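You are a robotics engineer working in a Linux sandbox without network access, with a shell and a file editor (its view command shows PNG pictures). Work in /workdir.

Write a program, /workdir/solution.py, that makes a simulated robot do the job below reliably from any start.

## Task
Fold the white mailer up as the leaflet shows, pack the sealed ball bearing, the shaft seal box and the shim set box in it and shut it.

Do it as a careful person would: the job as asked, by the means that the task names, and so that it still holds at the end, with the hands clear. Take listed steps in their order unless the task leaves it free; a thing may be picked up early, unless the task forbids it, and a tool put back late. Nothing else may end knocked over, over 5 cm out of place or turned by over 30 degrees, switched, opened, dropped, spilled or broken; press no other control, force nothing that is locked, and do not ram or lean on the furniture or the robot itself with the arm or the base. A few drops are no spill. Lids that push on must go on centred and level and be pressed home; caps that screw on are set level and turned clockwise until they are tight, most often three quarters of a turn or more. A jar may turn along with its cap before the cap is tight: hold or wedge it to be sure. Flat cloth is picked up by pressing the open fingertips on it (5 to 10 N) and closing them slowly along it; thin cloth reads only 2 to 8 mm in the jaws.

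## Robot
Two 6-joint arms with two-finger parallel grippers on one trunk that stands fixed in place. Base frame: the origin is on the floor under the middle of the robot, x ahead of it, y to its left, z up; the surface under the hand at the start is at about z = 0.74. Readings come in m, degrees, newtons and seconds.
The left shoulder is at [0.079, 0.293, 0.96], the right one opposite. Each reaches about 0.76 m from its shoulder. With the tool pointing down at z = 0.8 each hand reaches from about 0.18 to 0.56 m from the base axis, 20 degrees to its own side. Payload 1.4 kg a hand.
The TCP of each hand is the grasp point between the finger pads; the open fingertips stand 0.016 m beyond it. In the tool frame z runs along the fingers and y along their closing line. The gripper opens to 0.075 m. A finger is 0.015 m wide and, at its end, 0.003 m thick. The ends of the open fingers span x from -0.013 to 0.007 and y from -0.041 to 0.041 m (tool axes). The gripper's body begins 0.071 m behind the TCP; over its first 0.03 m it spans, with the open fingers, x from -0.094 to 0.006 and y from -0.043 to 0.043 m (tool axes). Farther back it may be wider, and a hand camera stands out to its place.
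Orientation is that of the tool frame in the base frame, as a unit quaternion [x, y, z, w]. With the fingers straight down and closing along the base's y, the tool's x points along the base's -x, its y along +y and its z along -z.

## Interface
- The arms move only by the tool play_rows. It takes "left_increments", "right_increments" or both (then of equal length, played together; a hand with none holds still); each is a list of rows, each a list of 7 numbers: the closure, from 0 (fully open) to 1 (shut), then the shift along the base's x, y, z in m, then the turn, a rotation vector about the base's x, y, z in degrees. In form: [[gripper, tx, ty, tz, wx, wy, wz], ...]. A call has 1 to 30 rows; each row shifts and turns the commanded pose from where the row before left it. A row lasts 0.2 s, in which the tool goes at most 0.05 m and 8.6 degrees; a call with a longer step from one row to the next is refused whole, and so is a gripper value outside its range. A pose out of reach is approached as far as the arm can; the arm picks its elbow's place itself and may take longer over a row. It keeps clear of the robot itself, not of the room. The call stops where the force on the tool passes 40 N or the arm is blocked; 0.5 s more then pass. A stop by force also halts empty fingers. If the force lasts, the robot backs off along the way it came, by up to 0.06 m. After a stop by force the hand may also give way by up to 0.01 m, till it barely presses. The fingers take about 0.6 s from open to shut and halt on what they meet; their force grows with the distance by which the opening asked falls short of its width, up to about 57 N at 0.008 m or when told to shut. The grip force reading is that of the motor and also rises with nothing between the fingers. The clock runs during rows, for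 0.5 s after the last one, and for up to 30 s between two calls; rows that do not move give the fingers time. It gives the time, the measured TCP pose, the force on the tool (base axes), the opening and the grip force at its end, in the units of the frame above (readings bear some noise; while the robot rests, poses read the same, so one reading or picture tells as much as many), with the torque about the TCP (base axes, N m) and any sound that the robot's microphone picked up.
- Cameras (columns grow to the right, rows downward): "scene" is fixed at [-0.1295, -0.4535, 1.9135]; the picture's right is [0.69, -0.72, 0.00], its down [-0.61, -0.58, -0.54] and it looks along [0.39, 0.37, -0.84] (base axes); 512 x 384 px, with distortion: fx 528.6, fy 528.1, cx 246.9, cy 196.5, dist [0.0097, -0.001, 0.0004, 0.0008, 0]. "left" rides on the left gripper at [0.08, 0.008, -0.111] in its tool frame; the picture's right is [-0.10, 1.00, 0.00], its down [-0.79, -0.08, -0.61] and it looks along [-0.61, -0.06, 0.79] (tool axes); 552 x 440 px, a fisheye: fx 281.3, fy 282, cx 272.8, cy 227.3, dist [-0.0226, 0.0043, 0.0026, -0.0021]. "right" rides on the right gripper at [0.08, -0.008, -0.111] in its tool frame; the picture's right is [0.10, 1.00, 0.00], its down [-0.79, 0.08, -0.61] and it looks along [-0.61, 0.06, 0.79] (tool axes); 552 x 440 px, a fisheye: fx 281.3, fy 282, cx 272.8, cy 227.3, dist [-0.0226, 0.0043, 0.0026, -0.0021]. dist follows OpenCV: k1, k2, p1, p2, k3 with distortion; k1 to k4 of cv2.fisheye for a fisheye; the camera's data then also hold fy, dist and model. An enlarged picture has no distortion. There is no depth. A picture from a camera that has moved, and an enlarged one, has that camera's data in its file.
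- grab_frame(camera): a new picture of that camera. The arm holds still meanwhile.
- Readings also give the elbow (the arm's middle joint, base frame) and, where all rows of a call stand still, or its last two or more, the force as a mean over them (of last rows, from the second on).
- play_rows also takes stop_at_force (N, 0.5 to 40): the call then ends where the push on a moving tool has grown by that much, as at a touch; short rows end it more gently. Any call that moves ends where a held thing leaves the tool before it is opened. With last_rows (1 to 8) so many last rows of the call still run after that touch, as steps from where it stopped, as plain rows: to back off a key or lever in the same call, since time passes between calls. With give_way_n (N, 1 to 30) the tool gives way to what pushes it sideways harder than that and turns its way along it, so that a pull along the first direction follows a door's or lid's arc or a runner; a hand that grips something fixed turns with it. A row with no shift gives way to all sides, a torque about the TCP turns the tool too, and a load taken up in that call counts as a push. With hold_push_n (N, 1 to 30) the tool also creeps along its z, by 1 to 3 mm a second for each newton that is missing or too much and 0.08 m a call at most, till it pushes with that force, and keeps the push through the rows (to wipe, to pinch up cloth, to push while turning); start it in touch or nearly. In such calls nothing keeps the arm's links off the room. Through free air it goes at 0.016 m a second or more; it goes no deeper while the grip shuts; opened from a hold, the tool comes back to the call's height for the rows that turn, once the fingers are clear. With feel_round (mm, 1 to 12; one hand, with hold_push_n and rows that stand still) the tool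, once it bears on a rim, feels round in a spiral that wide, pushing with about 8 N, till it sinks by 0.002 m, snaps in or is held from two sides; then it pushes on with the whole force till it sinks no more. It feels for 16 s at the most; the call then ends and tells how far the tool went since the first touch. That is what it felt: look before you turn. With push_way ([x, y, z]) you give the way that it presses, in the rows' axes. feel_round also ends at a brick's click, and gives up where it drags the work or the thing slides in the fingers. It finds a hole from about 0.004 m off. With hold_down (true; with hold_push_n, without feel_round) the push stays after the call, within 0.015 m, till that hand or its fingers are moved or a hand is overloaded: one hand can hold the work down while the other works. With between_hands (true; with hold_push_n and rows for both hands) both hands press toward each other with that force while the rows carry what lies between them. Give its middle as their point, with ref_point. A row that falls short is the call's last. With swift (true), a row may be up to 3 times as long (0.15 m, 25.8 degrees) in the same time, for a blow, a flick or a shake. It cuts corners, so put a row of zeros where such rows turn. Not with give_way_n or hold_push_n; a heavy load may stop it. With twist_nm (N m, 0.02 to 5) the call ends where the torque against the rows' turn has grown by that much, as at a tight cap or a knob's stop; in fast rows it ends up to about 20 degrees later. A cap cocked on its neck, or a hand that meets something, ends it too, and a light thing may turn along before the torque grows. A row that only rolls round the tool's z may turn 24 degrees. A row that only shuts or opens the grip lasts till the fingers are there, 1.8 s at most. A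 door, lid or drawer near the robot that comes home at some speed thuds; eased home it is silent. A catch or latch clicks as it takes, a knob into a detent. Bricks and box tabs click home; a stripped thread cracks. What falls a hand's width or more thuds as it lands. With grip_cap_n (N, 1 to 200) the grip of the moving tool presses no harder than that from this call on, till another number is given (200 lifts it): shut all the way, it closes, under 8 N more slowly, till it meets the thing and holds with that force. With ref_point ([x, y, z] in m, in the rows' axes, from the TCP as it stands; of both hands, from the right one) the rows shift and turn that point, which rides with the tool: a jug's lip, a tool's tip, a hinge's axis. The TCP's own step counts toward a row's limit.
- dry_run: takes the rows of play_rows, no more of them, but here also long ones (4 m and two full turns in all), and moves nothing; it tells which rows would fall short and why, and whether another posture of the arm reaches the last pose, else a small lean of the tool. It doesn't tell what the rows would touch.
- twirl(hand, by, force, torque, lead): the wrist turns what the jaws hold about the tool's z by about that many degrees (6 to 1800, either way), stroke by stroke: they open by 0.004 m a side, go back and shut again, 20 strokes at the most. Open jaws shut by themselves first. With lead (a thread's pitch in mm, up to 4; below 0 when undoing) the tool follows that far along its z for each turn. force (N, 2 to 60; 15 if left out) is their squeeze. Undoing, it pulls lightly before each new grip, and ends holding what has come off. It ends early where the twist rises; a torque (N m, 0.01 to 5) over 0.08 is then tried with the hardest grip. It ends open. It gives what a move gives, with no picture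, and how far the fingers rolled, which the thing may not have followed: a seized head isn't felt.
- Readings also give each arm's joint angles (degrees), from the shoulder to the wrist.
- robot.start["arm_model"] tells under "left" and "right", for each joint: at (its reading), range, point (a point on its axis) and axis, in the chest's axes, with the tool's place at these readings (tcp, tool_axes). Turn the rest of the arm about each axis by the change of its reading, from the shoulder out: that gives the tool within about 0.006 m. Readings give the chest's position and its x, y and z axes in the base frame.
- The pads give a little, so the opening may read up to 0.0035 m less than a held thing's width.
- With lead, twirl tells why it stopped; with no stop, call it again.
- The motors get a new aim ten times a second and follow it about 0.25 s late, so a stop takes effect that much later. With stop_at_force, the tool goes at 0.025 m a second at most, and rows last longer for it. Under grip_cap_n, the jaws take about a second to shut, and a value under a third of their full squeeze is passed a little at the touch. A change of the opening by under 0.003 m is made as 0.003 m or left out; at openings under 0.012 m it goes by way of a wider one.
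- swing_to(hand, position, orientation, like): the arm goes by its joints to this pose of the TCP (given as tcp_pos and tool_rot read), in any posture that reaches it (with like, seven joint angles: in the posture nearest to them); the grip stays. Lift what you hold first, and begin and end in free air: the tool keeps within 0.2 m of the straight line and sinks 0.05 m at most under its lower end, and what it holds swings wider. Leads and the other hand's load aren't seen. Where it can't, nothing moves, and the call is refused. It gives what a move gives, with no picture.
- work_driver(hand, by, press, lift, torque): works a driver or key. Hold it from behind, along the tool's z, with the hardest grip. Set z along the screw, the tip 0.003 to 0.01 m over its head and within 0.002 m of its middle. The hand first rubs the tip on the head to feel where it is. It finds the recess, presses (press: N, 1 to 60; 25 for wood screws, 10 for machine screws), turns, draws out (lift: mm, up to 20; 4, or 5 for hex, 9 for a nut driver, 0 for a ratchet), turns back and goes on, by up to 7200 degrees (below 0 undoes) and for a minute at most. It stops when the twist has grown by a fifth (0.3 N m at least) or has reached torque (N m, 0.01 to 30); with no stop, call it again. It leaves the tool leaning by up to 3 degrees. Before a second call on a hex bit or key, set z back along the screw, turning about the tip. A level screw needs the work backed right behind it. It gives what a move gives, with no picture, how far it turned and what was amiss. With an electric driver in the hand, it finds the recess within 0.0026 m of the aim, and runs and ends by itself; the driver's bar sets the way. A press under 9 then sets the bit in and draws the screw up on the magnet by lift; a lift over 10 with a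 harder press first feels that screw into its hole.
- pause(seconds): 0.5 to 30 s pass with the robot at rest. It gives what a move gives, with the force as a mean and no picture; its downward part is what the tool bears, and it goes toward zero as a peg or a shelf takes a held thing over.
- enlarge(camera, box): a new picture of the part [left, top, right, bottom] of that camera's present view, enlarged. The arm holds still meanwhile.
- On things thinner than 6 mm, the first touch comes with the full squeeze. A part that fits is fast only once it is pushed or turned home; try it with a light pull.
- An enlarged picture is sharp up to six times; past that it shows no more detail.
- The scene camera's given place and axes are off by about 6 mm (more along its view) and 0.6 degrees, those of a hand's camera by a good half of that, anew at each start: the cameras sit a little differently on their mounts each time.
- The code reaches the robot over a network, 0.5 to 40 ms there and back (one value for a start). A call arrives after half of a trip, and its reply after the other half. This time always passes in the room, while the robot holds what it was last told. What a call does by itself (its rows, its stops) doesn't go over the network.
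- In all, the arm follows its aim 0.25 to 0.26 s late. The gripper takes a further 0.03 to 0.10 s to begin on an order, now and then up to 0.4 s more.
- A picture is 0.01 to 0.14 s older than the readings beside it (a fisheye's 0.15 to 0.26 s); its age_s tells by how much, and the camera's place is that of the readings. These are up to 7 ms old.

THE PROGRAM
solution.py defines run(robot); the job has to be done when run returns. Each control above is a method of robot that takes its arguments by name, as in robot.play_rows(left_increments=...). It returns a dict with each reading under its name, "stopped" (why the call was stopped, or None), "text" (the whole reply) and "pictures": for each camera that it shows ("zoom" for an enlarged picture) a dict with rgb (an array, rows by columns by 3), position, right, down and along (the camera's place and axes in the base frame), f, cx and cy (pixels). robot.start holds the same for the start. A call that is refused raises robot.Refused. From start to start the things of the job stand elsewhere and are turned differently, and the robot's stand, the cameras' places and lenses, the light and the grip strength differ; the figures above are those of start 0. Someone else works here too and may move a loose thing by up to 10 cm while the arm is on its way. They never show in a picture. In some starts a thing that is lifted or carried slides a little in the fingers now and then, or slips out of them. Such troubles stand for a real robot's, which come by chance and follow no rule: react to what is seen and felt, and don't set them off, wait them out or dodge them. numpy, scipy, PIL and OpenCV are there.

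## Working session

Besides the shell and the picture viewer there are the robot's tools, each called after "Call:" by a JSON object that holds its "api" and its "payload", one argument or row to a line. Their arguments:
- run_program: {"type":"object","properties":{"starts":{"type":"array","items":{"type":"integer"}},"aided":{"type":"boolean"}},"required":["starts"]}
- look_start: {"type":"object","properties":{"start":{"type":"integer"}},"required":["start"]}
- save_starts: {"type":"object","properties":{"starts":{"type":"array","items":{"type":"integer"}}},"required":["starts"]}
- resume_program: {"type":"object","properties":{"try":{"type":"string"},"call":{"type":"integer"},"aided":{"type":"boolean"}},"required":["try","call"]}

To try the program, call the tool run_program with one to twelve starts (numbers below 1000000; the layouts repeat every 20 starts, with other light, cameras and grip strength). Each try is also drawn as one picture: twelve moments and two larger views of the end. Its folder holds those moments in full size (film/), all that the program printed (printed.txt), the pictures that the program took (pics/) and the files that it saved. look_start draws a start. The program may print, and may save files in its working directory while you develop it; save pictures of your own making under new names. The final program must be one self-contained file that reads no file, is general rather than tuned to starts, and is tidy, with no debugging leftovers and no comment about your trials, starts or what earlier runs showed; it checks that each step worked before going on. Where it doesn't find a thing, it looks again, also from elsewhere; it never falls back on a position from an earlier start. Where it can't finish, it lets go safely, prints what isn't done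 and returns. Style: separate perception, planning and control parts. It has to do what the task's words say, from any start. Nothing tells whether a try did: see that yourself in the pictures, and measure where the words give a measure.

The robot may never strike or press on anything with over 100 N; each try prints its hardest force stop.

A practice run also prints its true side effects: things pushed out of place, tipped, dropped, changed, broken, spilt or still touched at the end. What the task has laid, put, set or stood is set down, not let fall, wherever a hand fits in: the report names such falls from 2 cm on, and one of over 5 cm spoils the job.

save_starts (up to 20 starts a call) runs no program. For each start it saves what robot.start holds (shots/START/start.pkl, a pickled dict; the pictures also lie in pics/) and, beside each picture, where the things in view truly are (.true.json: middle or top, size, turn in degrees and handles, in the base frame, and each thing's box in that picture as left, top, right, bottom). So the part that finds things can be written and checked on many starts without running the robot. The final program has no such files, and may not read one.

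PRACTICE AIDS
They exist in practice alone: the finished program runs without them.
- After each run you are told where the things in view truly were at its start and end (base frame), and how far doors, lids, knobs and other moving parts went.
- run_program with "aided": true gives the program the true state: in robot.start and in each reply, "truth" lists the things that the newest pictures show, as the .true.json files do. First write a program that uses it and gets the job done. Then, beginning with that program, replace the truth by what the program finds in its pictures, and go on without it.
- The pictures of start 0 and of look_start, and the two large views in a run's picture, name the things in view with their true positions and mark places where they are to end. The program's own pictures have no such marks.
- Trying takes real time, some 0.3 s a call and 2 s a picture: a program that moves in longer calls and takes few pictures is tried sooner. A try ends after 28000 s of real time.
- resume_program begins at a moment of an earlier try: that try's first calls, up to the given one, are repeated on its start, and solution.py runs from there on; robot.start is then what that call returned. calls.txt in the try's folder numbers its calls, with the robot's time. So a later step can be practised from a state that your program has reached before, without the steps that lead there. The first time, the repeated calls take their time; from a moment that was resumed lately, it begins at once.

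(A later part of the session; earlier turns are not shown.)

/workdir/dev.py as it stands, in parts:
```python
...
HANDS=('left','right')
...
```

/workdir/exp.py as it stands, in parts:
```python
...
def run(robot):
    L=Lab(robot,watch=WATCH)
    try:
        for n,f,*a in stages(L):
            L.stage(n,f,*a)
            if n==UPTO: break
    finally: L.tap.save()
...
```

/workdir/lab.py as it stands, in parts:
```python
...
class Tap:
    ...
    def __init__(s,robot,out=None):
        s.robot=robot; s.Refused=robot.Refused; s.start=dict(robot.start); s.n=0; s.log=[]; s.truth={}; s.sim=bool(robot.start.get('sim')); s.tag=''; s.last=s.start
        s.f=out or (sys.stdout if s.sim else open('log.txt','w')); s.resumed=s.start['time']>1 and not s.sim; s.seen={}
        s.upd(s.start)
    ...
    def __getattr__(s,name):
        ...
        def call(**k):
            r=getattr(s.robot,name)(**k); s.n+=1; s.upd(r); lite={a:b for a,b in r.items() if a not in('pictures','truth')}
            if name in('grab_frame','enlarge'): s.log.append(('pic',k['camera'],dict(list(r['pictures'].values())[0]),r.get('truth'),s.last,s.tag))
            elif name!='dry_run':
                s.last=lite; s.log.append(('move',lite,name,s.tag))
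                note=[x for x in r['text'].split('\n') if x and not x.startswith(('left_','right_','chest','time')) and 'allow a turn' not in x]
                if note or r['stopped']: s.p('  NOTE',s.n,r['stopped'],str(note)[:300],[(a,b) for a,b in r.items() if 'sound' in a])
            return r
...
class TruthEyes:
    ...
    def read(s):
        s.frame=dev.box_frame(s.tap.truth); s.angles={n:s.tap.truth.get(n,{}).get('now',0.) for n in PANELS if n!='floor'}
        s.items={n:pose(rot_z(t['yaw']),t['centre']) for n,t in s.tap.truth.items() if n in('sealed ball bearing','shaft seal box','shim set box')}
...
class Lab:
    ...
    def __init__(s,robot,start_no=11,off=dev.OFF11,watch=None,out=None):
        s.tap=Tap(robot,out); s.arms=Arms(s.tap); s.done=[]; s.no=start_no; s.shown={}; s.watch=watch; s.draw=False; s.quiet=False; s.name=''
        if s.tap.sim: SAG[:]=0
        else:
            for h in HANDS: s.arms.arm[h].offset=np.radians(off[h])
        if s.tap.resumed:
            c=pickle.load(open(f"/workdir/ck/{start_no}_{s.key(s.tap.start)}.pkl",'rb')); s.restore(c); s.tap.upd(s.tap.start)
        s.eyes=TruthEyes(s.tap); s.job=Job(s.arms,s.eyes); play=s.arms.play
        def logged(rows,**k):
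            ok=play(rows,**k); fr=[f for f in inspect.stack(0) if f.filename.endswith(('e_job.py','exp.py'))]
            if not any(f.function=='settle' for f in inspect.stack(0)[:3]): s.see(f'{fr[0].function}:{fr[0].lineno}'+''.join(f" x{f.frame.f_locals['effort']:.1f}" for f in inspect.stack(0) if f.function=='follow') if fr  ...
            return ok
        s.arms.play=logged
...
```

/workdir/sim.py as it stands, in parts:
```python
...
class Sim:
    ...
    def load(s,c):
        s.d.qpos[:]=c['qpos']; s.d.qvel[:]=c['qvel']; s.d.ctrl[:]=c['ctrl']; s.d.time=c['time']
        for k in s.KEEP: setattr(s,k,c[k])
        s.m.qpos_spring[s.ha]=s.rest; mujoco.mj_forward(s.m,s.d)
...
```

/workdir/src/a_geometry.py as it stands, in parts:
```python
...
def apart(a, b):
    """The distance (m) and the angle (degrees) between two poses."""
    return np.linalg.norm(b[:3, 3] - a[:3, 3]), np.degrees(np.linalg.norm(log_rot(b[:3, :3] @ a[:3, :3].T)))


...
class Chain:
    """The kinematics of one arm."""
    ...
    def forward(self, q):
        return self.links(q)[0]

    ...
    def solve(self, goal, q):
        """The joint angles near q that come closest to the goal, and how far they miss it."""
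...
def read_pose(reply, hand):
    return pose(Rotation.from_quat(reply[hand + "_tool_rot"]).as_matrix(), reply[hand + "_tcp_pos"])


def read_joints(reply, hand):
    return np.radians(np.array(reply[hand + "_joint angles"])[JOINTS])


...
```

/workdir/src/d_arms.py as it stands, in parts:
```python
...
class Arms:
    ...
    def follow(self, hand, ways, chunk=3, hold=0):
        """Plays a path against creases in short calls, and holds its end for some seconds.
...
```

Call:
{"api": "run_program", "payload": {
  "starts": [11],
  "aided": true
}}

```text
start 11: the program ran to its end; ended at 298 s after 299 calls; force stops 1, the hardest at 40 N; side effects: none; picture: runs/021_start11/film.png
truly, at the start (base frame, m): white mailer middle [0.331, -0.001, 0.741], turned -90.0 degrees; sealed ball bearing middle [0.477, 0.334, 0.75], turned -121.0 degrees; white mailer inside top [0.335, -0.001, 0.743], turned -90.0 degrees; shaft seal box middle [0.584, -0.193, 0.749], turned -78.0 degrees; shim set box middle [0.42, -0.291, 0.748], turned 17.0 degrees; white mailer right outer wall middle [0.331, -0.131, 0.741], turned to 0.0 degrees (shut 90.0, open 0.0); white mailer right wall top middle [0.331, -0.166, 0.741], turned to 0.0 degrees (shut 90.0, open 0.0); white mailer right front ear middle [0.239, -0.123, 0.741], turned to -0.0 degrees (shut 90.0, open 0.0); white mailer right inner wall middle [0.331, -0.2, 0.741], turned to 0.0 degrees (shut 90.0, open 0.0); white mailer right back ear middle [0.423, -0.123, 0.741], turned to 0.0 degrees (shut 90.0, open 0.0); white mailer left front ear middle [0.24, 0.122, 0.741], turned to -0.0 degrees (shut 90.0, open 0.0); white mailer front wall middle [0.238, -0.001, 0.741], turned to 0.0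 degrees (shut 90.0, open 0.0); white mailer left outer wall middle [0.331, 0.129, 0.741], turned to 0.0 degrees (shut 90.0, open 0.0); white mailer left wall top middle [0.331, 0.164, 0.741], turned to 0.0 degrees (shut 90.0, open 0.0); white mailer back wall middle [0.424, -0.001, 0.741], turned to -0.0 degrees (shut 90.0, open 0.0); white mailer left inner wall middle [0.332, 0.198, 0.741], turned to 0.0 degrees (shut 90.0, open 0.0)
truly, at the end (base frame, m): white mailer middle [0.362, 0.023, 0.742], turned -93.0 degrees; sealed ball bearing middle [0.477, 0.334, 0.75], turned -121.0 degrees; white mailer inside top [0.366, 0.023, 0.743], turned -93.0 degrees; shaft seal box middle [0.588, -0.185, 0.749], turned -78.0 degrees; shim set box middle [0.42, -0.291, 0.748], turned 17.0 degrees; white mailer back wall middle [0.438, 0.019, 0.769], turned to 61.7 degrees (shut 90.0, open 0.0); white mailer right outer wall middle [0.354, -0.106, 0.742], turned to 0.0 degrees (shut 90.0, open 0.0); white mailer right back ear middle [0.434, -0.103, 0.766], turned to -8.8 degrees (shut 90.0, open 0.0); white mailer left back ear middle [0.448, 0.141, 0.766], turned to -8.8 degrees (shut 90.0, open 0.0); white mailer right wall top middle [0.352, -0.141, 0.742], turned to -0.1 degrees (shut 90.0, open 0.0); white mailer lid middle [0.512, 0.015, 0.803], turned to -55.8 degrees (shut 90.0, open 0.0); white mailer left outer wall middle [0.369, 0.153, 0.742], turned to 0.0 degrees (shut 90.0, open 0.0); white mailer front wall middle [0.269, 0.029, 0.742], turned to 0.0 degrees (shut 90.0, open 0.0); white mailer right front ear middle [0.263, -0.094, 0.742], turned to 0.0 degrees (shut 90.0, open 0.0); white mailer right inner wall middle [0.35, -0.175, 0.741], turned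 to 0.1 degrees (shut 90.0, open 0.0); white mailer left lid wing middle [0.52, 0.125, 0.803], turned to 0.0 degrees (shut 90.0, open 0.0)
truly, parts that move: white mailer right outer wall turns from 90 (shut) to 0 (open) degrees: 0 at the start, -0.8 to 0 on the way, 0 at the end; white mailer right wall top turns from 90 (shut) to 0 (open) degrees: 0 at the start, -0.1 to 0.4 on the way, -0.1 at the end; white mailer right front ear turns from 90 (shut) to 0 (open) degrees: -0 at the start, -0 to -0 on the way, 0 at the end; white mailer right inner wall turns from 90 (shut) to 0 (open) degrees: 0 at the start, 0 to 0.5 on the way, 0.1 at the end; white mailer right back ear turns from 90 (shut) to 0 (open) degrees: 0 at the start, -28.4 to 0 on the way, -8.8 at the end; white mailer left front ear turns from 90 (shut) to 0 (open) degrees: -0 at the start, -0 to 0.1 on the way, 0.1 at the end; white mailer front wall turns from 90 (shut) to 0 (open) degrees: 0 at the start, 0 to 0.6 on the way, 0 at the end; white mailer left outer wall turns from 90 (shut) to 0 (open) degrees: 0 at the start, -0.4 to 0.1 on the way, 0 at the end
```

```bash
cd /workdir && cut -c1-170 $(ls -d runs/* | tail -1)/log.txt
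```

```text
-- wing
[1] go l(178,57,14) e(-6,2,-4) w0 r(191,-123,14) e(-3,-2,-0) w56 box=331,-1,0,y0,t0 
[5] hold l(176,60,-5) e(-8,4,-11) w0 box=331,-1,1,y0,t0 
[7] 47 r(196,-110,7) e(2,3,0) w56  
[9] 48 r(195,-104,30) e(1,-4,-13) w56 RLW=25 
[11] 49 r(191,-112,13) e(-3,-3,1) w56 RLW=8 
[13] 50 x1.0 r(192,-107,25) e(-2,-7,-6) w56 RLW=19 
[15] 50 x1.2 r(192,-100,37) e(-2,-15,-7) w56 RLW=35 
[17] 50 x1.5 r(191,-98,39) e(-2,-13,-5) w56 RLW=38 
[19] 50 x1.8 r(192,-96,40) e(-2,-12,-4) w56 RLW=40 
[21] 50 x2.0 r(192,-92,46) e(-2,-7,1) w56 RLW=48 
[23] 50 x2.1 r(190,-45,61) e(-4,21,11) w56 RLW=54 
[25] 50 x1.7 r(189,-28,52) e(-5,21,4) w56 RLW=45 
[27] 51 r(192,-124,36) e(-2,-1,-6) w56 RLW=33 
[28] let_go l(183,57,13) e(-1,2,-8) w0  
== wing done: call 32 t=30 RLW=33 box=331,-1,1,y0,t0
-- back
[33] go l(-26,45,10) e(-7,6,-8) w0 r(172,-152,54) e(2,-1,-3) w24  
[37] hold l(-28,48,-1) e(-10,8,-6) w0 box=331,-1,0,y0,t0 
[39] 61 r(169,-104,15) e(-1,-3,5) w24  
[44] 63 r(171,-98,7) e(1,3,-4) w2  
[46] 64 x1.0 r(166,-98,32) e(3,3,-6) w2 BW=11 L=3 
[48] 64 x1.1 r(153,-97,58) e(2,4,-5) w2 BW=26 
[50] 64 x1.2 r(136,-97,79) e(1,4,-3) w2 BW=42 L=-1 
[52] 64 x1.3 r(120,-98,89) e(-2,3,-3) w2 BW=57 L=-15 box=331,-1,0,y-1,t0 
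[54] 64 x1.3 r(101,-99,97) e(-5,2,-3) w2 BW=72 L=-30 box=330,-2,0,y-1,t0 
[56] 64 x1.3 r(79,-99,99) e(-10,2,-4) w2 BW=93 L=-51 
[58] 64 x1.1 r(67,-99,96) e(-7,1,-5) w2 BW=105 L=-63 
[60] 64 x0.9 r(52,-99,90) e(-6,1,-5) w2 BW=120 L=-78 
[62] 64 x0.8 r(39,-99,80) e(-6,1,-6) w2 BW=135 L=-93 
[64] 64 x0.6 r(36,-100,76) e(1,1,2) w2 BW=140 LBE=-10 L=-96 RBE=-10 
[66] 64 x0.7 r(33,-100,74) e(2,1,5) w2 BW=143 LBE=-16 L=-98 RBE=-16 
[68] 64 x0.8 r(32,-100,72) e(1,1,2) w2 BW=146 LBE=-26 L=-102 RBE=-26 
[70] 64 x0.8 r(31,-100,70) e(-1,1,0) w2 LBE=-28 RBE=-28 box=330,-1,0,y-1,t0 
[72] 64 x0.8 r(31,-100,70) e(-0,1,1) w2  
[74] 65 r(106,-101,92) e(6,0,-4) w2 BW=78 LBE=-12 L=-48 RBE=-12 RLW=35 
[76] 66 r(82,-158,125) e(1,-1,-4) w33  
[77] let_go l(-17,41,19) e(1,1,-2) w0 BW=76 box=330,-2,0,y-1,t0 
== back done: call 81 t=70 BW=76 LBE=-12 L=-53 RBE=-12 RLW=35 box=330,-2,0,y-1,t0
-- drag
[82] go l(-11,145,10) e(-7,3,-4) w0 r(-8,-144,12) e(-4,-2,-2) w0 L=-53 
[87] 74 l(-4,142,1) e(-0,0,-2) w0 r(-6,-143,2) e(-1,-1,-1) w0  
[89] 77 l(39,148,1) e(11,3,-1) w0 r(39,-140,2) e(6,-1,-0) w0 box=358,1,0,y0,t0 
[90] let_go l(33,149,15) e(5,4,-2) w0 r(32,-143,13) e(-1,-3,-4) w0 box=358,1,1,y0,t0 
== drag done: call 94 t=85 BW=76 LBE=-12 L=-53 RBE=-12 RLW=35 box=358,1,1,y0,t0
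-- front
[95] go l(13,50,13) e(-7,5,-5) w0 r(-113,-76,9) e(-8,-12,-5) w56 BW=74 
[99] hold l(12,50,-2) e(-8,4,-8) w0 box=358,1,0,y0,t0 
[101] 47 r(-93,-64,7) e(4,0,2) w56  
[103] 48 r(-47,-50,58) e(36,14,12) w56  
[105] 49 r(-98,-70,10) e(-4,-6,-3) w56  
[107] 50 x1.0 r(-57,-54,46) e(28,11,14) w56  
[109] 50 x0.5 r(-55,-61,55) e(16,4,7) w56  
[111] 50 x0.5 r(-45,-62,63) e(10,3,5) w47  
[113] 50 x0.5 r(-30,-68,60) e(10,-3,2) w43  
[115] 50 x0.5 r(-21,-69,53) e(6,-4,-1) w36  
[117] 50 x0.5 r(-9,-69,43) e(3,-4,-3) w36  
[119] 50 x0.5 r(-4,-73,26) e(-3,-8,-6) w36  
[121] 50 x0.5 r(-3,-72,27) e(-2,-7,-6) w36  
[123] 50 x0.5 r(-3,-72,27) e(-2,-7,-6) w36  
[125] 50 x0.5 r(-3,-72,27) e(-2,-7,-6) w36  
[127] 51 r(-66,-62,87) e(3,3,2) w49  
[128] let_go l(20,46,18) e(0,1,-3) w0  
== front done: call 132 t=123 BW=74 LBE=-12 L=-54 RBE=-12 RLW=35 box=358,1,0,y0,t0
-- earsR
[133] go l(0,197,12) e(-6,1,-3) w0  
[137] hold l(5,197,-1) e(-1,1,-3) w0 box=358,1,1,y0,t0 
  NOTE 138 None ["right hand out of reach, approached as far as the arm can: row 6 (row 6: the arm would meet the robot's body; short by 0.006 m and 3.0 degrees)"] []
[138] go r(-106,-112,36) e(0,4,-1) w46  
  NOTE 142 None ["right hand out of reach, approached as far as the arm can: row 11 (row 11: the arm would meet the robot's body; short by 0.002 m and 4.0 degrees)"] []
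[143] 90 r(-111,-115,16) e(-5,-3,-7) w46   REACH {'right': (0.081, [53, 36, 172, -85, 110, 39])}
  NOTE 144 None ["right hand out of reach, approached as far as the arm can: row 1 (row 1: the arm would meet the robot's body; short by 0.003 m and 5.0 degrees)"] []
[145] 91 r(-110,-114,16) e(-7,-5,-6) w43   REACH {'right': (0.082, [91, 55, 172, -85, 160, 79])}
  NOTE 146 None ["right hand out of reach, approached as far as the arm can: row 8 (row 8: the arm would meet the robot's body; short by 0.01 m and 5.0 degrees)"] []
[147] 92 x1.0 r(-76,-88,20) e(4,-10,-8) w43 box=359,1,1,y0,t0  REACH {'right': (0.077, [70, 40, 172, -85, 136, 53])}
  NOTE 148 None ["right hand out of reach, approached as far as the arm can: row 1 (row 1: the arm would meet the robot's body; short by 0.013 m and 8.0 degrees)"] []
[149] 93 r(-75,-89,20) e(6,-11,-7) w43   REACH {'right': (0.021, [95, 44, 145, 14, 176, 116])}
  NOTE 150 None ["right hand out of reach, approached as far as the arm can: row 1 (row 1: the arm would meet the robot's body; short by 0.02 m and 2.0 degrees)"] []
[150] go r(-75,-89,20) e(7,-11,-26) w43  
  NOTE 151 None ["right hand out of reach, approached as far as the arm can: row 1 (row 1: the arm would meet the robot's body; short by 0.013 m and 6.0 degrees)"] []
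  NOTE 152 None ["right hand out of reach, approached as far as the arm can: row 1 (row 1: the arm would meet the robot's body; short by 0.014 m and 7.0 degrees)"] []
  NOTE 153 None ["right hand out of reach, approached as far as the arm can: row 1 (row 1: the arm would meet the robot's body; short by 0.017 m and 7.0 degrees)"] []
  NOTE 154 None ["right hand out of reach, approached as far as the arm can: row 1 (row 1: the arm would meet the robot's body; short by 0.018 m and 7.0 degrees)"] []
[155] 90 r(-75,-89,20) e(-2,-9,-26) w43  
  NOTE 156 None ["right hand out of reach, approached as far as the arm can: row 1 (row 1: the arm would meet the robot's body; short by 0.028 m and 6.0 degrees)"] []
[157] 91 r(-75,-88,21) e(-12,-5,-24) w40  
  NOTE 158 stopped in row 9 (right hand): the force on the tool passed its limit at 40 N (the readings are from after the stop); the commanded pose is now the measured on
[159] 92 x1.0 r(-19,-60,6) e(0,0,0) w40 box=359,1,0,y0,t0 
  NOTE 160 None ['stops so far: 1, the hardest at 40 N'] []
  NOTE 161 None ['stops so far: 1, the hardest at 40 N'] []
[162] 93 r(27,-102,91) e(1,-3,-2) w24 BW=66 box=359,1,1,y0,t0 
  NOTE 163 None ['stops so far: 1, the hardest at 40 N'] []
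[163] let_go l(24,189,36) e(18,-7,19) w0  
  NOTE 167 None ['stops so far: 1, the hardest at 40 N'] []
== earsR done: call 167 t=164 BW=66 LBE=-12 L=-54 RBE=-11 RLW=35 box=359,1,1,y0,t0
-- earsL
  NOTE 168 None ['stops so far: 1, the hardest at 40 N'] []
[168] go r(-3,-199,13) e(-9,-3,-2) w0  
  NOTE 169 None ['stops so far: 1, the hardest at 40 N'] []
  NOTE 170 None ['stops so far: 1, the hardest at 40 N'] []
  NOTE 171 None ['stops so far: 1, the hardest at 40 N'] []
  NOTE 172 None ['stops so far: 1, the hardest at 40 N'] []
[172] hold r(4,-198,1) e(-2,-2,-1) w0  
  NOTE 173 None ["left hand out of reach, approached as far as the arm can: row 26 (row 26: the arm would meet the robot's body; short by 0.003 m and 7.0 degrees)", 'stop
[173] go l(-90,238,91) e(9,2,15) w16  
  NOTE 174 None ["left hand out of reach, approached as far as the arm can: row 1 (row 1: the arm would meet the robot's body; short by 0.011 m and 8.0 degrees)", 'stops 
  NOTE 175 None ["left hand out of reach, approached as far as the arm can: row 1 (row 1: the arm would meet the robot's body; short by 0.006 m and 7.0 degrees)", 'stops 
  NOTE 176 None ["left hand out of reach, approached as far as the arm can: row 1 (row 1: the arm would meet the robot's body; short by 0.004 m and 7.0 degrees)", 'stops 
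  NOTE 177 None ["left hand out of reach, approached as far as the arm can: row 1 (row 1: the arm would meet the robot's body; short by 0.006 m and 7.0 degrees)", 'stops 
[178] 90 l(-90,239,90) e(9,7,18) w16   REACH {'left': (0.018, [92, 91, 122, 84, 173, -80])}
  NOTE 179 None ["left hand out of reach, approached as far as the arm can: row 1 (row 1: the arm would meet the robot's body; short by 0.005 m and 7.0 degrees)", 'stops 
[180] 91 l(-90,239,90) e(9,12,21) w13   REACH {'left': (0.018, [92, 89, 124, 84, 173, -80])}
  NOTE 181 None ["left hand out of reach, approached as far as the arm can: row 1 (row 1: the arm would meet the robot's body; short by 0.005 m and 7.0 degrees)", 'stops 
[182] 92 x1.0 l(-90,239,90) e(9,18,23) w13   REACH {'left': (0.095, [96, 82, 134, 84, 173, -116])}
  NOTE 183 None ["left hand out of reach, approached as far as the arm can: row 1 (row 1: the arm would meet the robot's body; short by 0.009 m and 7.0 degrees)", 'stops 
[184] 93 l(-90,239,90) e(10,24,26) w13   REACH {'left': (0.022, [96, 43, 147, 9, 173, 115])}
  NOTE 185 None ['left hand out of reach, approached as far as the arm can: row 17 (row 17: joint 4 at its end (1 is at the shoulder); short by 0.011 m and 3.0 degrees)',
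[185] go l(-15,171,57) e(35,3,45) w22  
  NOTE 186 None ['stops so far: 1, the hardest at 40 N'] []
  NOTE 187 None ['stops so far: 1, the hardest at 40 N'] []
  NOTE 188 None ['stops so far: 1, the hardest at 40 N'] []
  NOTE 189 None ['stops so far: 1, the hardest at 40 N'] []
[190] 90 l(66,76,67) e(-21,-51,32) w22 L=-55 
  NOTE 191 None ['left hand out of reach, approached as far as the arm can: row 3 (row 3: joint 4 at its end (1 is at the shoulder); short by 0.005 m and 3.0 degrees)', '
[192] 91 l(84,70,53) e(2,-58,14) w5 BW=57 LBE=-7 RBE=-9 box=360,1,1,y0,t0 
  NOTE 193 None ['stops so far: 1, the hardest at 40 N'] []
[194] 92 x1.0 l(31,90,78) e(-27,-32,30) w5  
  NOTE 195 None ['stops so far: 1, the hardest at 40 N'] []
[196] 92 x0.5 l(31,68,103) e(-16,-27,49) w5  
  NOTE 197 None ['stops so far: 1, the hardest at 40 N'] []
[198] 92 x0.5 l(54,-3,104) e(-4,-72,55) w5  
  NOTE 199 None ['stops so far: 1, the hardest at 40 N'] []
[200] 92 x0.5 l(54,3,83) e(-6,-66,41) w5   REACH {'left': (0.014, [37, 64, 49, 83, 108, 94])}
  NOTE 201 None ['stops so far: 1, the hardest at 40 N'] []
[202] 92 x0.5 l(52,6,82) e(-8,-63,39) w5 BW=61  REACH {'left': (0.014, [37, 64, 49, 83, 108, 94])}
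  NOTE 203 None ['left hand out of reach, approached as far as the arm can: row 9 (row 9: joint 4 at its end (1 is at the shoulder); short by 0.01 m and 5.0 degrees)', 's
[204] 93 l(37,61,107) e(-11,-29,53) w5   REACH {'left': (0.004, [37, 64, 48, 83, 108, 89])}
  NOTE 205 None ['stops so far: 1, the hardest at 40 N'] []
[205] let_go r(9,-196,18) e(3,0,0) w0  
  NOTE 209 None ['stops so far: 1, the hardest at 40 N'] []
== earsL done: call 209 t=209 BW=61 LBE=-8 L=-55 RBE=-8 RLW=35 box=360,1,1,y0,t0
-- rollL
  NOTE 210 None ['stops so far: 1, the hardest at 40 N'] []
[210] go r(-7,-44,15) e(-7,-5,-3) w0 l(37,222,49) e(32,13,35) w56  
  NOTE 211 None ['stops so far: 1, the hardest at 40 N'] []
  NOTE 212 None ['stops so far: 1, the hardest at 40 N'] []
  NOTE 213 None ['stops so far: 1, the hardest at 40 N'] []
  NOTE 214 None ['stops so far: 1, the hardest at 40 N'] []
[214] hold r(-5,-44,2) e(-5,-4,-4) w0 box=360,1,0,y0,t0 
  NOTE 215 None ['stops so far: 1, the hardest at 40 N'] []
[216] 99 l(3,185,21) e(-2,-17,16) w56  
  NOTE 217 None ['stops so far: 1, the hardest at 40 N'] []
[218] 100 l(-3,129,117) e(-8,-18,15) w56  
  NOTE 219 None ['stops so far: 1, the hardest at 40 N'] []
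[220] 101 l(36,231,60) e(44,12,51) w0  
  NOTE 221 None ['stops so far: 1, the hardest at 40 N'] []
[222] 102 x1.0 l(34,212,97) e(42,10,56) w0  
  NOTE 223 None ['stops so far: 1, the hardest at 40 N'] []
[224] 102 x0.5 l(34,195,113) e(43,13,48) w2  
  NOTE 225 None ['stops so far: 1, the hardest at 40 N'] []
[226] 102 x0.5 l(32,180,115) e(39,13,42) w21  
  NOTE 227 None ['stops so far: 1, the hardest at 40 N'] []
[228] 102 x0.5 l(32,165,116) e(38,14,39) w40  
  NOTE 229 None ['stops so far: 1, the hardest at 40 N'] []
[230] 102 x0.7 l(33,165,115) e(39,14,39) w40  
  NOTE 231 None ['stops so far: 1, the hardest at 40 N'] []
[232] 102 x0.9 l(33,165,115) e(39,14,39) w40  
  NOTE 233 None ['stops so far: 1, the hardest at 40 N'] []
[234] 102 x1.1 l(32,164,115) e(38,13,38) w40  
  NOTE 235 None ['stops so far: 1, the hardest at 40 N'] []
[236] 102 x1.3 l(24,150,100) e(29,16,28) w59  
  NOTE 237 None ['stops so far: 1, the hardest at 40 N'] []
[238] 102 x1.7 l(25,151,99) e(30,17,27) w59  
  NOTE 239 None ['stops so far: 1, the hardest at 40 N'] []
[240] 102 x2.1 l(23,151,94) e(28,18,22) w59  
  NOTE 241 None ['stops so far: 1, the hardest at 40 N'] []
[242] 102 x2.2 l(22,152,94) e(28,18,22) w59  
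  NOTE 243 None ['stops so far: 1, the hardest at 40 N'] []
[244] 103 l(23,152,94) e(28,18,21) w0  
  NOTE 245 None ['stops so far: 1, the hardest at 40 N'] []
[246] 105 l(41,151,191) e(46,17,48) w30  
  NOTE 247 None ['stops so far: 1, the hardest at 40 N'] []
[247] let_go r(-0,-40,17) e(-0,-0,-3) w0  
  NOTE 251 None ['stops so far: 1, the hardest at 40 N'] []
== rollL done: call 251 t=252 BW=61 LBE=-8 L=-55 RBE=-8 RLW=35 box=360,1,0,y0,t0
-- rollR
  NOTE 252 None ['stops so far: 1, the hardest at 40 N'] []
[252] go l(23,44,60) e(23,4,43) w0 r(-5,-212,11) e(-10,-2,-2) w56  
  NOTE 253 None ['stops so far: 1, the hardest at 40 N'] []
  NOTE 254 None ['stops so far: 1, the hardest at 40 N'] []
  NOTE 255 None ['stops so far: 1, the hardest at 40 N'] []
  NOTE 256 None ['stops so far: 1, the hardest at 40 N'] []
[256] hold l(-17,113,47) e(-17,73,42) w0  
  NOTE 257 None ['stops so far: 1, the hardest at 40 N'] []
[258] 99 r(5,-182,10) e(-1,19,4) w56 LBE=-9 box=361,22,0,y-3,t0 
  NOTE 259 None ['stops so far: 1, the hardest at 40 N'] []
[260] 100 r(8,-124,104) e(3,22,1) w56 box=362,23,1,y-3,t0 
  NOTE 261 None ['stops so far: 1, the hardest at 40 N'] []
[262] 101 r(-13,-221,7) e(-5,-2,-2) w0  
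  NOTE 263 None ['stops so far: 1, the hardest at 40 N'] []
[264] 102 x1.0 r(-7,-202,42) e(1,0,1) w0  
  NOTE 265 None ['stops so far: 1, the hardest at 40 N'] []
[266] 102 x1.0 r(-9,-181,66) e(-1,1,2) w2  
  NOTE 267 None ['stops so far: 1, the hardest at 40 N'] []
[268] 102 x0.9 r(-14,-163,70) e(-7,5,-3) w21  
  NOTE 269 None ['stops so far: 1, the hardest at 40 N'] []
[270] 102 x0.9 r(-13,-151,72) e(-7,-0,-5) w40  
  NOTE 271 None ['stops so far: 1, the hardest at 40 N'] []
[272] 102 x0.9 r(-12,-137,64) e(-6,-3,-9) w59  
  NOTE 273 None ['stops so far: 1, the hardest at 40 N'] []
[274] 102 x0.9 r(-12,-118,56) e(-7,-5,-11) w64  
  NOTE 275 None ['stops so far: 1, the hardest at 40 N'] []
[276] 102 x0.9 r(-12,-101,45) e(-7,-8,-12) w64  
  NOTE 277 None ['stops so far: 1, the hardest at 40 N'] []
[278] 102 x0.9 r(-18,-85,32) e(-13,-7,-13) w61  
  NOTE 279 None ['stops so far: 1, the hardest at 40 N'] []
[280] 102 x0.9 r(-10,-70,38) e(-4,8,-0) w49  
  NOTE 281 None ['stops so far: 1, the hardest at 40 N'] []
[282] 102 x0.9 r(-8,-68,33) e(-0,14,2) w36  
  NOTE 283 None ['stops so far: 1, the hardest at 40 N'] []
[284] 102 x1.0 r(-5,-68,31) e(3,20,4) w23  
  NOTE 285 None ['stops so far: 1, the hardest at 40 N'] []
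[286] 102 x1.3 r(-5,-65,32) e(2,23,5) w23  
  NOTE 287 None ['stops so far: 1, the hardest at 40 N'] []
[288] 102 x1.7 r(-6,-63,33) e(2,24,5) w23  
  NOTE 289 None ['stops so far: 1, the hardest at 40 N'] []
[290] 102 x2.1 r(-5,-57,35) e(3,31,8) w23  
  NOTE 291 None ['stops so far: 1, the hardest at 40 N'] []
[292] 103 r(-3,-54,36) e(4,34,9) w0  
  NOTE 293 None ['stops so far: 1, the hardest at 40 N'] []
[294] 105 r(-5,-81,97) e(2,7,-0) w30  
  NOTE 295 None ['stops so far: 1, the hardest at 40 N'] []
[295] let_go l(22,38,63) e(22,-1,42) w0  
  NOTE 299 None ['stops so far: 1, the hardest at 40 N'] []
== rollR done: call 299 t=298 BW=62 LBE=-9 L=-56 RBE=-9 RLW=35 box=362,23,1,y-3,t0
```

```bash
cd /workdir
python3 - <<'E'
p='lab.py'; s=open(p).read()
s=s.replace("and 'allow a turn' not in x]","and 'allow a turn' not in x and 'stops so far' not in x]")
s=s.replace("s.log.append(('move',lite,name,s.tag))","s.log.append(('move',lite,name,s.tag,k,s.probe() if s.probe else None))")
s=s.replace("s.tag=''; s.last=s.start","s.tag=''; s.last=s.start; s.probe=None")
s=s.replace("s.eyes=TruthEyes(s.tap);","s.tap.probe=lambda:{h:{k:copy.deepcopy(v) for k,v in s.arms.arm[h].__dict__.items() if k not in('chain','trail')} for h in HANDS}\n        s.eyes=TruthEyes(s.tap);")
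open(p,'w').write(s)
E
cat > tmp/replay.py <<'E'
import sys; sys.path.insert(0,'/workdir')
import os; os.chdir('/workdir/tmp')
from exp import *
st,log=pickle.load(open('/workdir/runs/021_start11/log.pkl','rb'))
class R:
    Refused=Exception; start=st; i=0
    def __getattr__(s,n):
        def f(**k):
            l=log[s.i]; s.i+=1
            if l[0]=='pic': return dict(pictures={l[1]:l[2]},truth=l[3])
            assert l[2]==n,(l[2],n,s.i); return l[1]
        return f
run(R())
E
python3 tmp/replay.py; cat > tmp/id1.py <<'E'
import sys; sys.path.insert(0,'/workdir')
from lab import *
np.set_printoptions(precision=1)
st,log=pickle.load(open('/workdir/tmp/log.pkl','rb'))
for h in HANDS:
    C=Chain(st['arm_model'][h],np.array([0,0,.96])); n=0; print(h)
    for l in log:
        n+=1
        if l[0]!='move' or l[2]!='play_rows' or h+'_increments' not in l[4] or n>137: continue
        a=l[5][h]
        if a['load'].any(): continue
        q=read_joints(l[1],h); qc=C.solve(a['command'],q)[0]; d=apart(C.forward(q),read_pose(l[1],h))
        print(n,np.degrees(q).round().astype(int),'side',a['side'].round().astype(int),'q-cmd',np.degrees(q-qc),'tg',C.sag(q)[1:]/SAG[1:],'%.1f'%(d[0]*1e3))
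E
python3 tmp/id1.py
```

```text
left
1 [ 23  48  89  16  56 -65] side [-1  1  1 -1 -1 -1] q-cmd [ 0.4 -1.2 -0.9  2.2  1.2  0.8] tg [11.2  4.9  0.7  0.2  0.0] 0.5
2 [ 23  48  89  14  55 -65] side [-1 -1  1 -1 -1 -1] q-cmd [ 0.3  1.5 -0.9  1.3  0.9  0.8] tg [11.3  5.0  0.7  0.2  0.0] 0.4
3 [ 23  48  89  14  55 -65] side [-1 -1  1  1  1 -1] q-cmd [ 0.3  1.5 -0.9 -0.4 -1.1  0.5] tg [11.3  4.9  0.7  0.2  0.0] 0.7
4 [ 23  48  89  14  56 -65] side [-1 -1  1  1  1  1] q-cmd [ 0.3  1.5 -0.9 -0.9 -1.0 -0.7] tg [11.3  4.9  0.7  0.2  0.0] 0.4
28 [ 23  48  90  14  55 -65] side [-1 -1 -1  1  1  1] q-cmd [ 0.2  2.2  1.4 -1.7 -1.0 -0.4] tg [11.3  4.9  0.7  0.2  0.0] 0.6
33 [ 45  23 135  -7  72 -46] side [ 1  1  1 -1  1  1] q-cmd [-0.1 -0.5 -0.9  2.3 -0.8 -1.0] tg [7.0 3.7 0.7 0.1 0.0] 0.4
34 [ 44  22 135 -10  72 -46] side [-1 -1  1 -1  1  1] q-cmd [ 0.2  1.8 -0.9  0.9 -0.7 -0.9] tg [7.0 3.8 0.8 0.1 0.0] 0.5
35 [ 45  22 135 -10  72 -46] side [ 1 -1  1  1 -1  1] q-cmd [-0.2  1.7 -0.9 -1.1  0.8 -0.8] tg [7.0 3.8 0.8 0.1 0.0] 0.4
36 [ 44  22 135  -9  72 -46] side [-1 -1  1  1  1 -1] q-cmd [ 0.2  1.6 -0.9 -1.1 -0.8  0.3] tg [6.9 3.8 0.8 0.1 0.0] 0.5
77 [ 44  21 136  -9  72 -46] side [-1 -1 -1  1  1 -1] q-cmd [ 0.2  1.6  1.4 -1.9 -0.8  0.5] tg [6.9 3.8 0.8 0.1 0.0] 0.8
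82 [ 26  32 116  30  87  43] side [-1  1  1 -1  1  1] q-cmd [ 0.4 -0.7 -0.6  1.3 -0.8 -1.0] tg [ 8.3  3.8  0.2  0.0 -0.0] 0.2
83 [ 26  31 116  29  87  44] side [-1 -1 -1 -1  1  1] q-cmd [ 0.4  1.9  1.2  0.6 -0.7 -1.1] tg [ 8.4  3.9  0.2  0.0 -0.0] 0.2
84 [ 26  31 116  30  87  44] side [-1 -1 -1  1 -1  1] q-cmd [ 0.4  1.7  1.3 -1.0  0.9 -0.6] tg [ 8.3  3.9  0.2  0.0 -0.0] 0.3
85 [ 26  31 115  30  87  44] side [-1  1 -1  1  1 -1] q-cmd [ 0.4 -0.9  1.3 -1.1 -0.9  0.5] tg [ 8.4  3.9  0.2  0.0 -0.0] 0.2
90 [ 23  36 107  33  88  42] side [-1 -1 -1  1  1 -1] q-cmd [ 0.1  1.6  0.9 -1.6  0.4  0.8] tg [ 9.1  4.2  0.2  0.0 -0.0] 0.5
95 [ 31  33 117   8  56 -54] side [ 1  1  1 -1 -1 -1] q-cmd [-0.5 -1.1 -0.2  1.5  1.1  1.2] tg [ 8.7  4.1  0.6  0.2 -0.0] 0.4
96 [ 31  32 117   7  56 -55] side [ 1 -1 -1 -1 -1 -1] q-cmd [-0.4  1.6  1.6  0.6  1.0  1.0] tg [8.8 4.2 0.6 0.2 0.0] 0.4
97 [ 31  32 116   7  56 -55] side [ 1 -1 -1  1  1  1] q-cmd [-0.4  1.7  1.4 -1.1 -0.9 -0.3] tg [8.8 4.2 0.6 0.2 0.0] 0.2
98 [ 31  32 116   7  56 -55] side [ 1 -1  1  1  1  1] q-cmd [-0.4  1.8 -0.3 -1.5 -1.0 -0.4] tg [8.8 4.2 0.6 0.2 0.0] 0.5
128 [ 31  32 116   8  57 -55] side [ 1 -1 -1  1  1  1] q-cmd [-0.3  1.8  1.1 -1.4 -0.5 -0.5] tg [8.8 4.2 0.6 0.2 0.0] 0.5
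133 [ 16  35 110  33  87  25] side [-1  1  1 -1  1  1] q-cmd [ 0.5 -0.8 -0.8  1.6 -0.8 -1.0] tg [ 8.9  4.0  0.2  0.0 -0.0] 0.2
134 [ 16  34 110  32  87  25] side [-1 -1  1 -1  1  1] q-cmd [ 0.5  2.0 -0.9  0.8 -0.8 -0.9] tg [ 8.9  4.0  0.2  0.0 -0.0] 0.2
135 [ 16  34 110  32  87  25] side [-1 -1  1  1  1  1] q-cmd [ 0.5  2.2 -1.1 -0.8 -0.7 -0.7] tg [ 8.9  4.1  0.2  0.0 -0.0] 0.2
136 [ 16  34 111  32  87  25] side [-1 -1  1  1 -1 -1] q-cmd [ 0.5  1.9 -0.8 -1.2  0.9  0.5] tg [ 8.8  4.1  0.2  0.0 -0.0] 0.5
right
1 [18 50 82 26 87 18] side [-1  1  1 -1 -1 -1] q-cmd [ 0.3 -1.6 -0.6  1.3  1.1  0.6] tg [11.6  5.0  0.6  0.0 -0.0] 0.5
2 [18 50 82 26 87 17] side [-1  1 -1 -1 -1 -1] q-cmd [ 0.3 -1.7  1.2  1.1  1.1  0.5] tg [11.6  5.0  0.6  0.0 -0.0] 0.8
3 [18 50 82 26 87 17] side [-1  1 -1  1 -1 -1] q-cmd [ 0.3 -1.9  1.3 -0.4  1.1  0.5] tg [11.6  5.0  0.6  0.0 -0.0] 0.6
4 [18 50 82 26 87 17] side [-1  1 -1  1 -1 -1] q-cmd [ 0.3 -1.9  1.5 -0.4  1.1  0.5] tg [11.6  5.0  0.6  0.0 -0.0] 0.6
10 [19 51 82 26 87 19] side [ 1  1 -1  1  1  1] q-cmd [-0.5 -2.0  1.7 -0.8 -1.0 -0.7] tg [11.7  5.0  0.6  0.0 -0.0] 0.5
26 [18 48 81 30 86 18] side [-1 -1  1 -1 -1 -1] q-cmd [ 0.2  2.2 -0.9  0.9  0.6  1.1] tg [11.5  5.2  0.6  0.0 -0.0] 0.6
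33 [ 2 67 53 63 42 -2] side [-1  1  0 -1 -1 -1] q-cmd [ 0.2 -1.6  1.2 -0.9  1.1  0.7] tg [12.8  4.9  0.0  0.3 -0.0] 0.5
34 [ 2 67 53 65 42 -2] side [ 1  1 -1  1 -1 -1] q-cmd [-0.2 -1.8  1.6 -1.2  1.2  0.6] tg [12.8  4.9  0.0  0.3 -0.0] 0.3
35 [ 2 68 52 65 41 -2] side [-1  1 -1 -1 -1 -1] q-cmd [ 0.2 -1.8  1.4  0.3  1.1  0.4] tg [12.8  4.9  0.0  0.3 -0.0] 0.5
36 [ 2 68 53 65 41 -2] side [ 1  1  1 -1  1  1] q-cmd [-0.3 -1.8  0.0  0.1 -0.9 -0.5] tg [12.8  4.9  0.0  0.3 -0.0] 0.4
38 [ 5 74 55 52 33  4] side [ 1  1  1 -1 -1  1] q-cmd [-0.8 -2.2 -0.4  1.8  1.0 -1.3] tg [12.9  4.7  0.1  0.4 -0.0] 0.8
40 [ 6 74 55 51 33  4] side [ 1  1  1 -1  1  1] q-cmd [-1.0 -2.4 -0.4  2.6 -1.1 -1.3] tg [12.9  4.7  0.1  0.4 -0.0] 0.3
41 [ 6 74 55 50 33  4] side [ 1  1  1 -1  1  1] q-cmd [-0.9 -2.6 -0.4  2.6 -1.3 -1.4] tg [12.9  4.7  0.1  0.4 -0.0] 0.3
42 [ 6 74 55 50 33  4] side [ 1  1  1 -1  1  1] q-cmd [-0.9 -2.7 -0.5  2.7 -1.5 -1.4] tg [12.9  4.7  0.1  0.4 -0.0] 0.2
43 [ 6 75 55 49 33  5] side [ 1  1  1 -1  1  1] q-cmd [-0.7 -2.0 -0.4  1.3 -1.6 -0.6] tg [12.9  4.7  0.2  0.4 -0.0] 0.4
73 [  8  32 116  -1  39   8] side [-1  1 -1  1 -1 -1] q-cmd [-0.4 -1.5  1.3 -1.2  1.0  1.0] tg [ 8.8  4.3  0.7  0.3 -0.0] 0.3
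75 [ -1  23 117  18  35  -6] side [-1 -1 -1  1 -1 -1] q-cmd [ 0.3  1.7  1.4 -2.0  1.5  1.3] tg [ 7.9  4.6  0.5  0.3 -0.0] 0.3
82 [ 25  32 116  34  90  46] side [ 1  1  1 -1  1  1] q-cmd [-0.4 -1.1 -0.5  1.0 -1.1 -0.9] tg [8.2 3.7 0.1 0.0 0.0] 0.2
83 [ 25  32 116  33  90  46] side [ 1 -1 -1 -1  1  1] q-cmd [-0.5  1.7  1.3  0.9 -1.2 -0.8] tg [8.2 3.7 0.1 0.0 0.0] 0.3
84 [ 25  32 116  33  90  46] side [ 1 -1 -1 -1  1 -1] q-cmd [-0.5  1.8  1.2  0.9 -1.2  0.3] tg [8.3 3.8 0.1 0.0 0.0] 0.4
90 [ 22  37 106  38  91  43] side [-1 -1 -1  1  1 -1] q-cmd [ 0.2  1.7  1.6 -1.6 -0.5  0.8] tg [9.2 4.0 0.1 0.0 0.0] 0.4
95 [ 58  24 130  17  94 -33] side [ 1  1  1 -1  1 -1] q-cmd [-0.3 -1.2  0.2  2.1 -1.3  0.7] tg [ 7.0  3.5  0.3 -0.0  0.0] 0.5
96 [ 58  24 129  15  95 -33] side [ 1 -1 -1 -1  1 -1] q-cmd [-0.3  1.6  1.0  1.2 -1.0  0.6] tg [ 7.2  3.7  0.4 -0.1  0.0] 0.1
97 [ 58  24 129  15  94 -33] side [ 1 -1  1  1 -1 -1] q-cmd [-0.3  1.5 -0.8 -0.6  0.9  0.6] tg [ 7.2  3.7  0.4 -0.0  0.0] 0.4
98 [ 58  24 129  15  94 -33] side [ 1 -1  1  1 -1 -1] q-cmd [-0.3  1.5 -0.5 -1.0  0.8  0.6] tg [ 7.2  3.7  0.4 -0.0  0.0] 0.2
104 [ 56  25 128  16  94 -34] side [-1  1 -1  1 -1 -1] q-cmd [ 0.6 -1.3  1.7 -0.6  1.2  0.9] tg [ 7.3  3.6  0.4 -0.0  0.0] 0.7
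126 [ 45   6 134  14  79 -45] side [ 1 -1 -1  1  1  1] q-cmd [-0.4  1.2  1.2 -2.2 -1.1 -1.0] tg [5.7 4.8 0.7 0.1 0.0] 0.3
```

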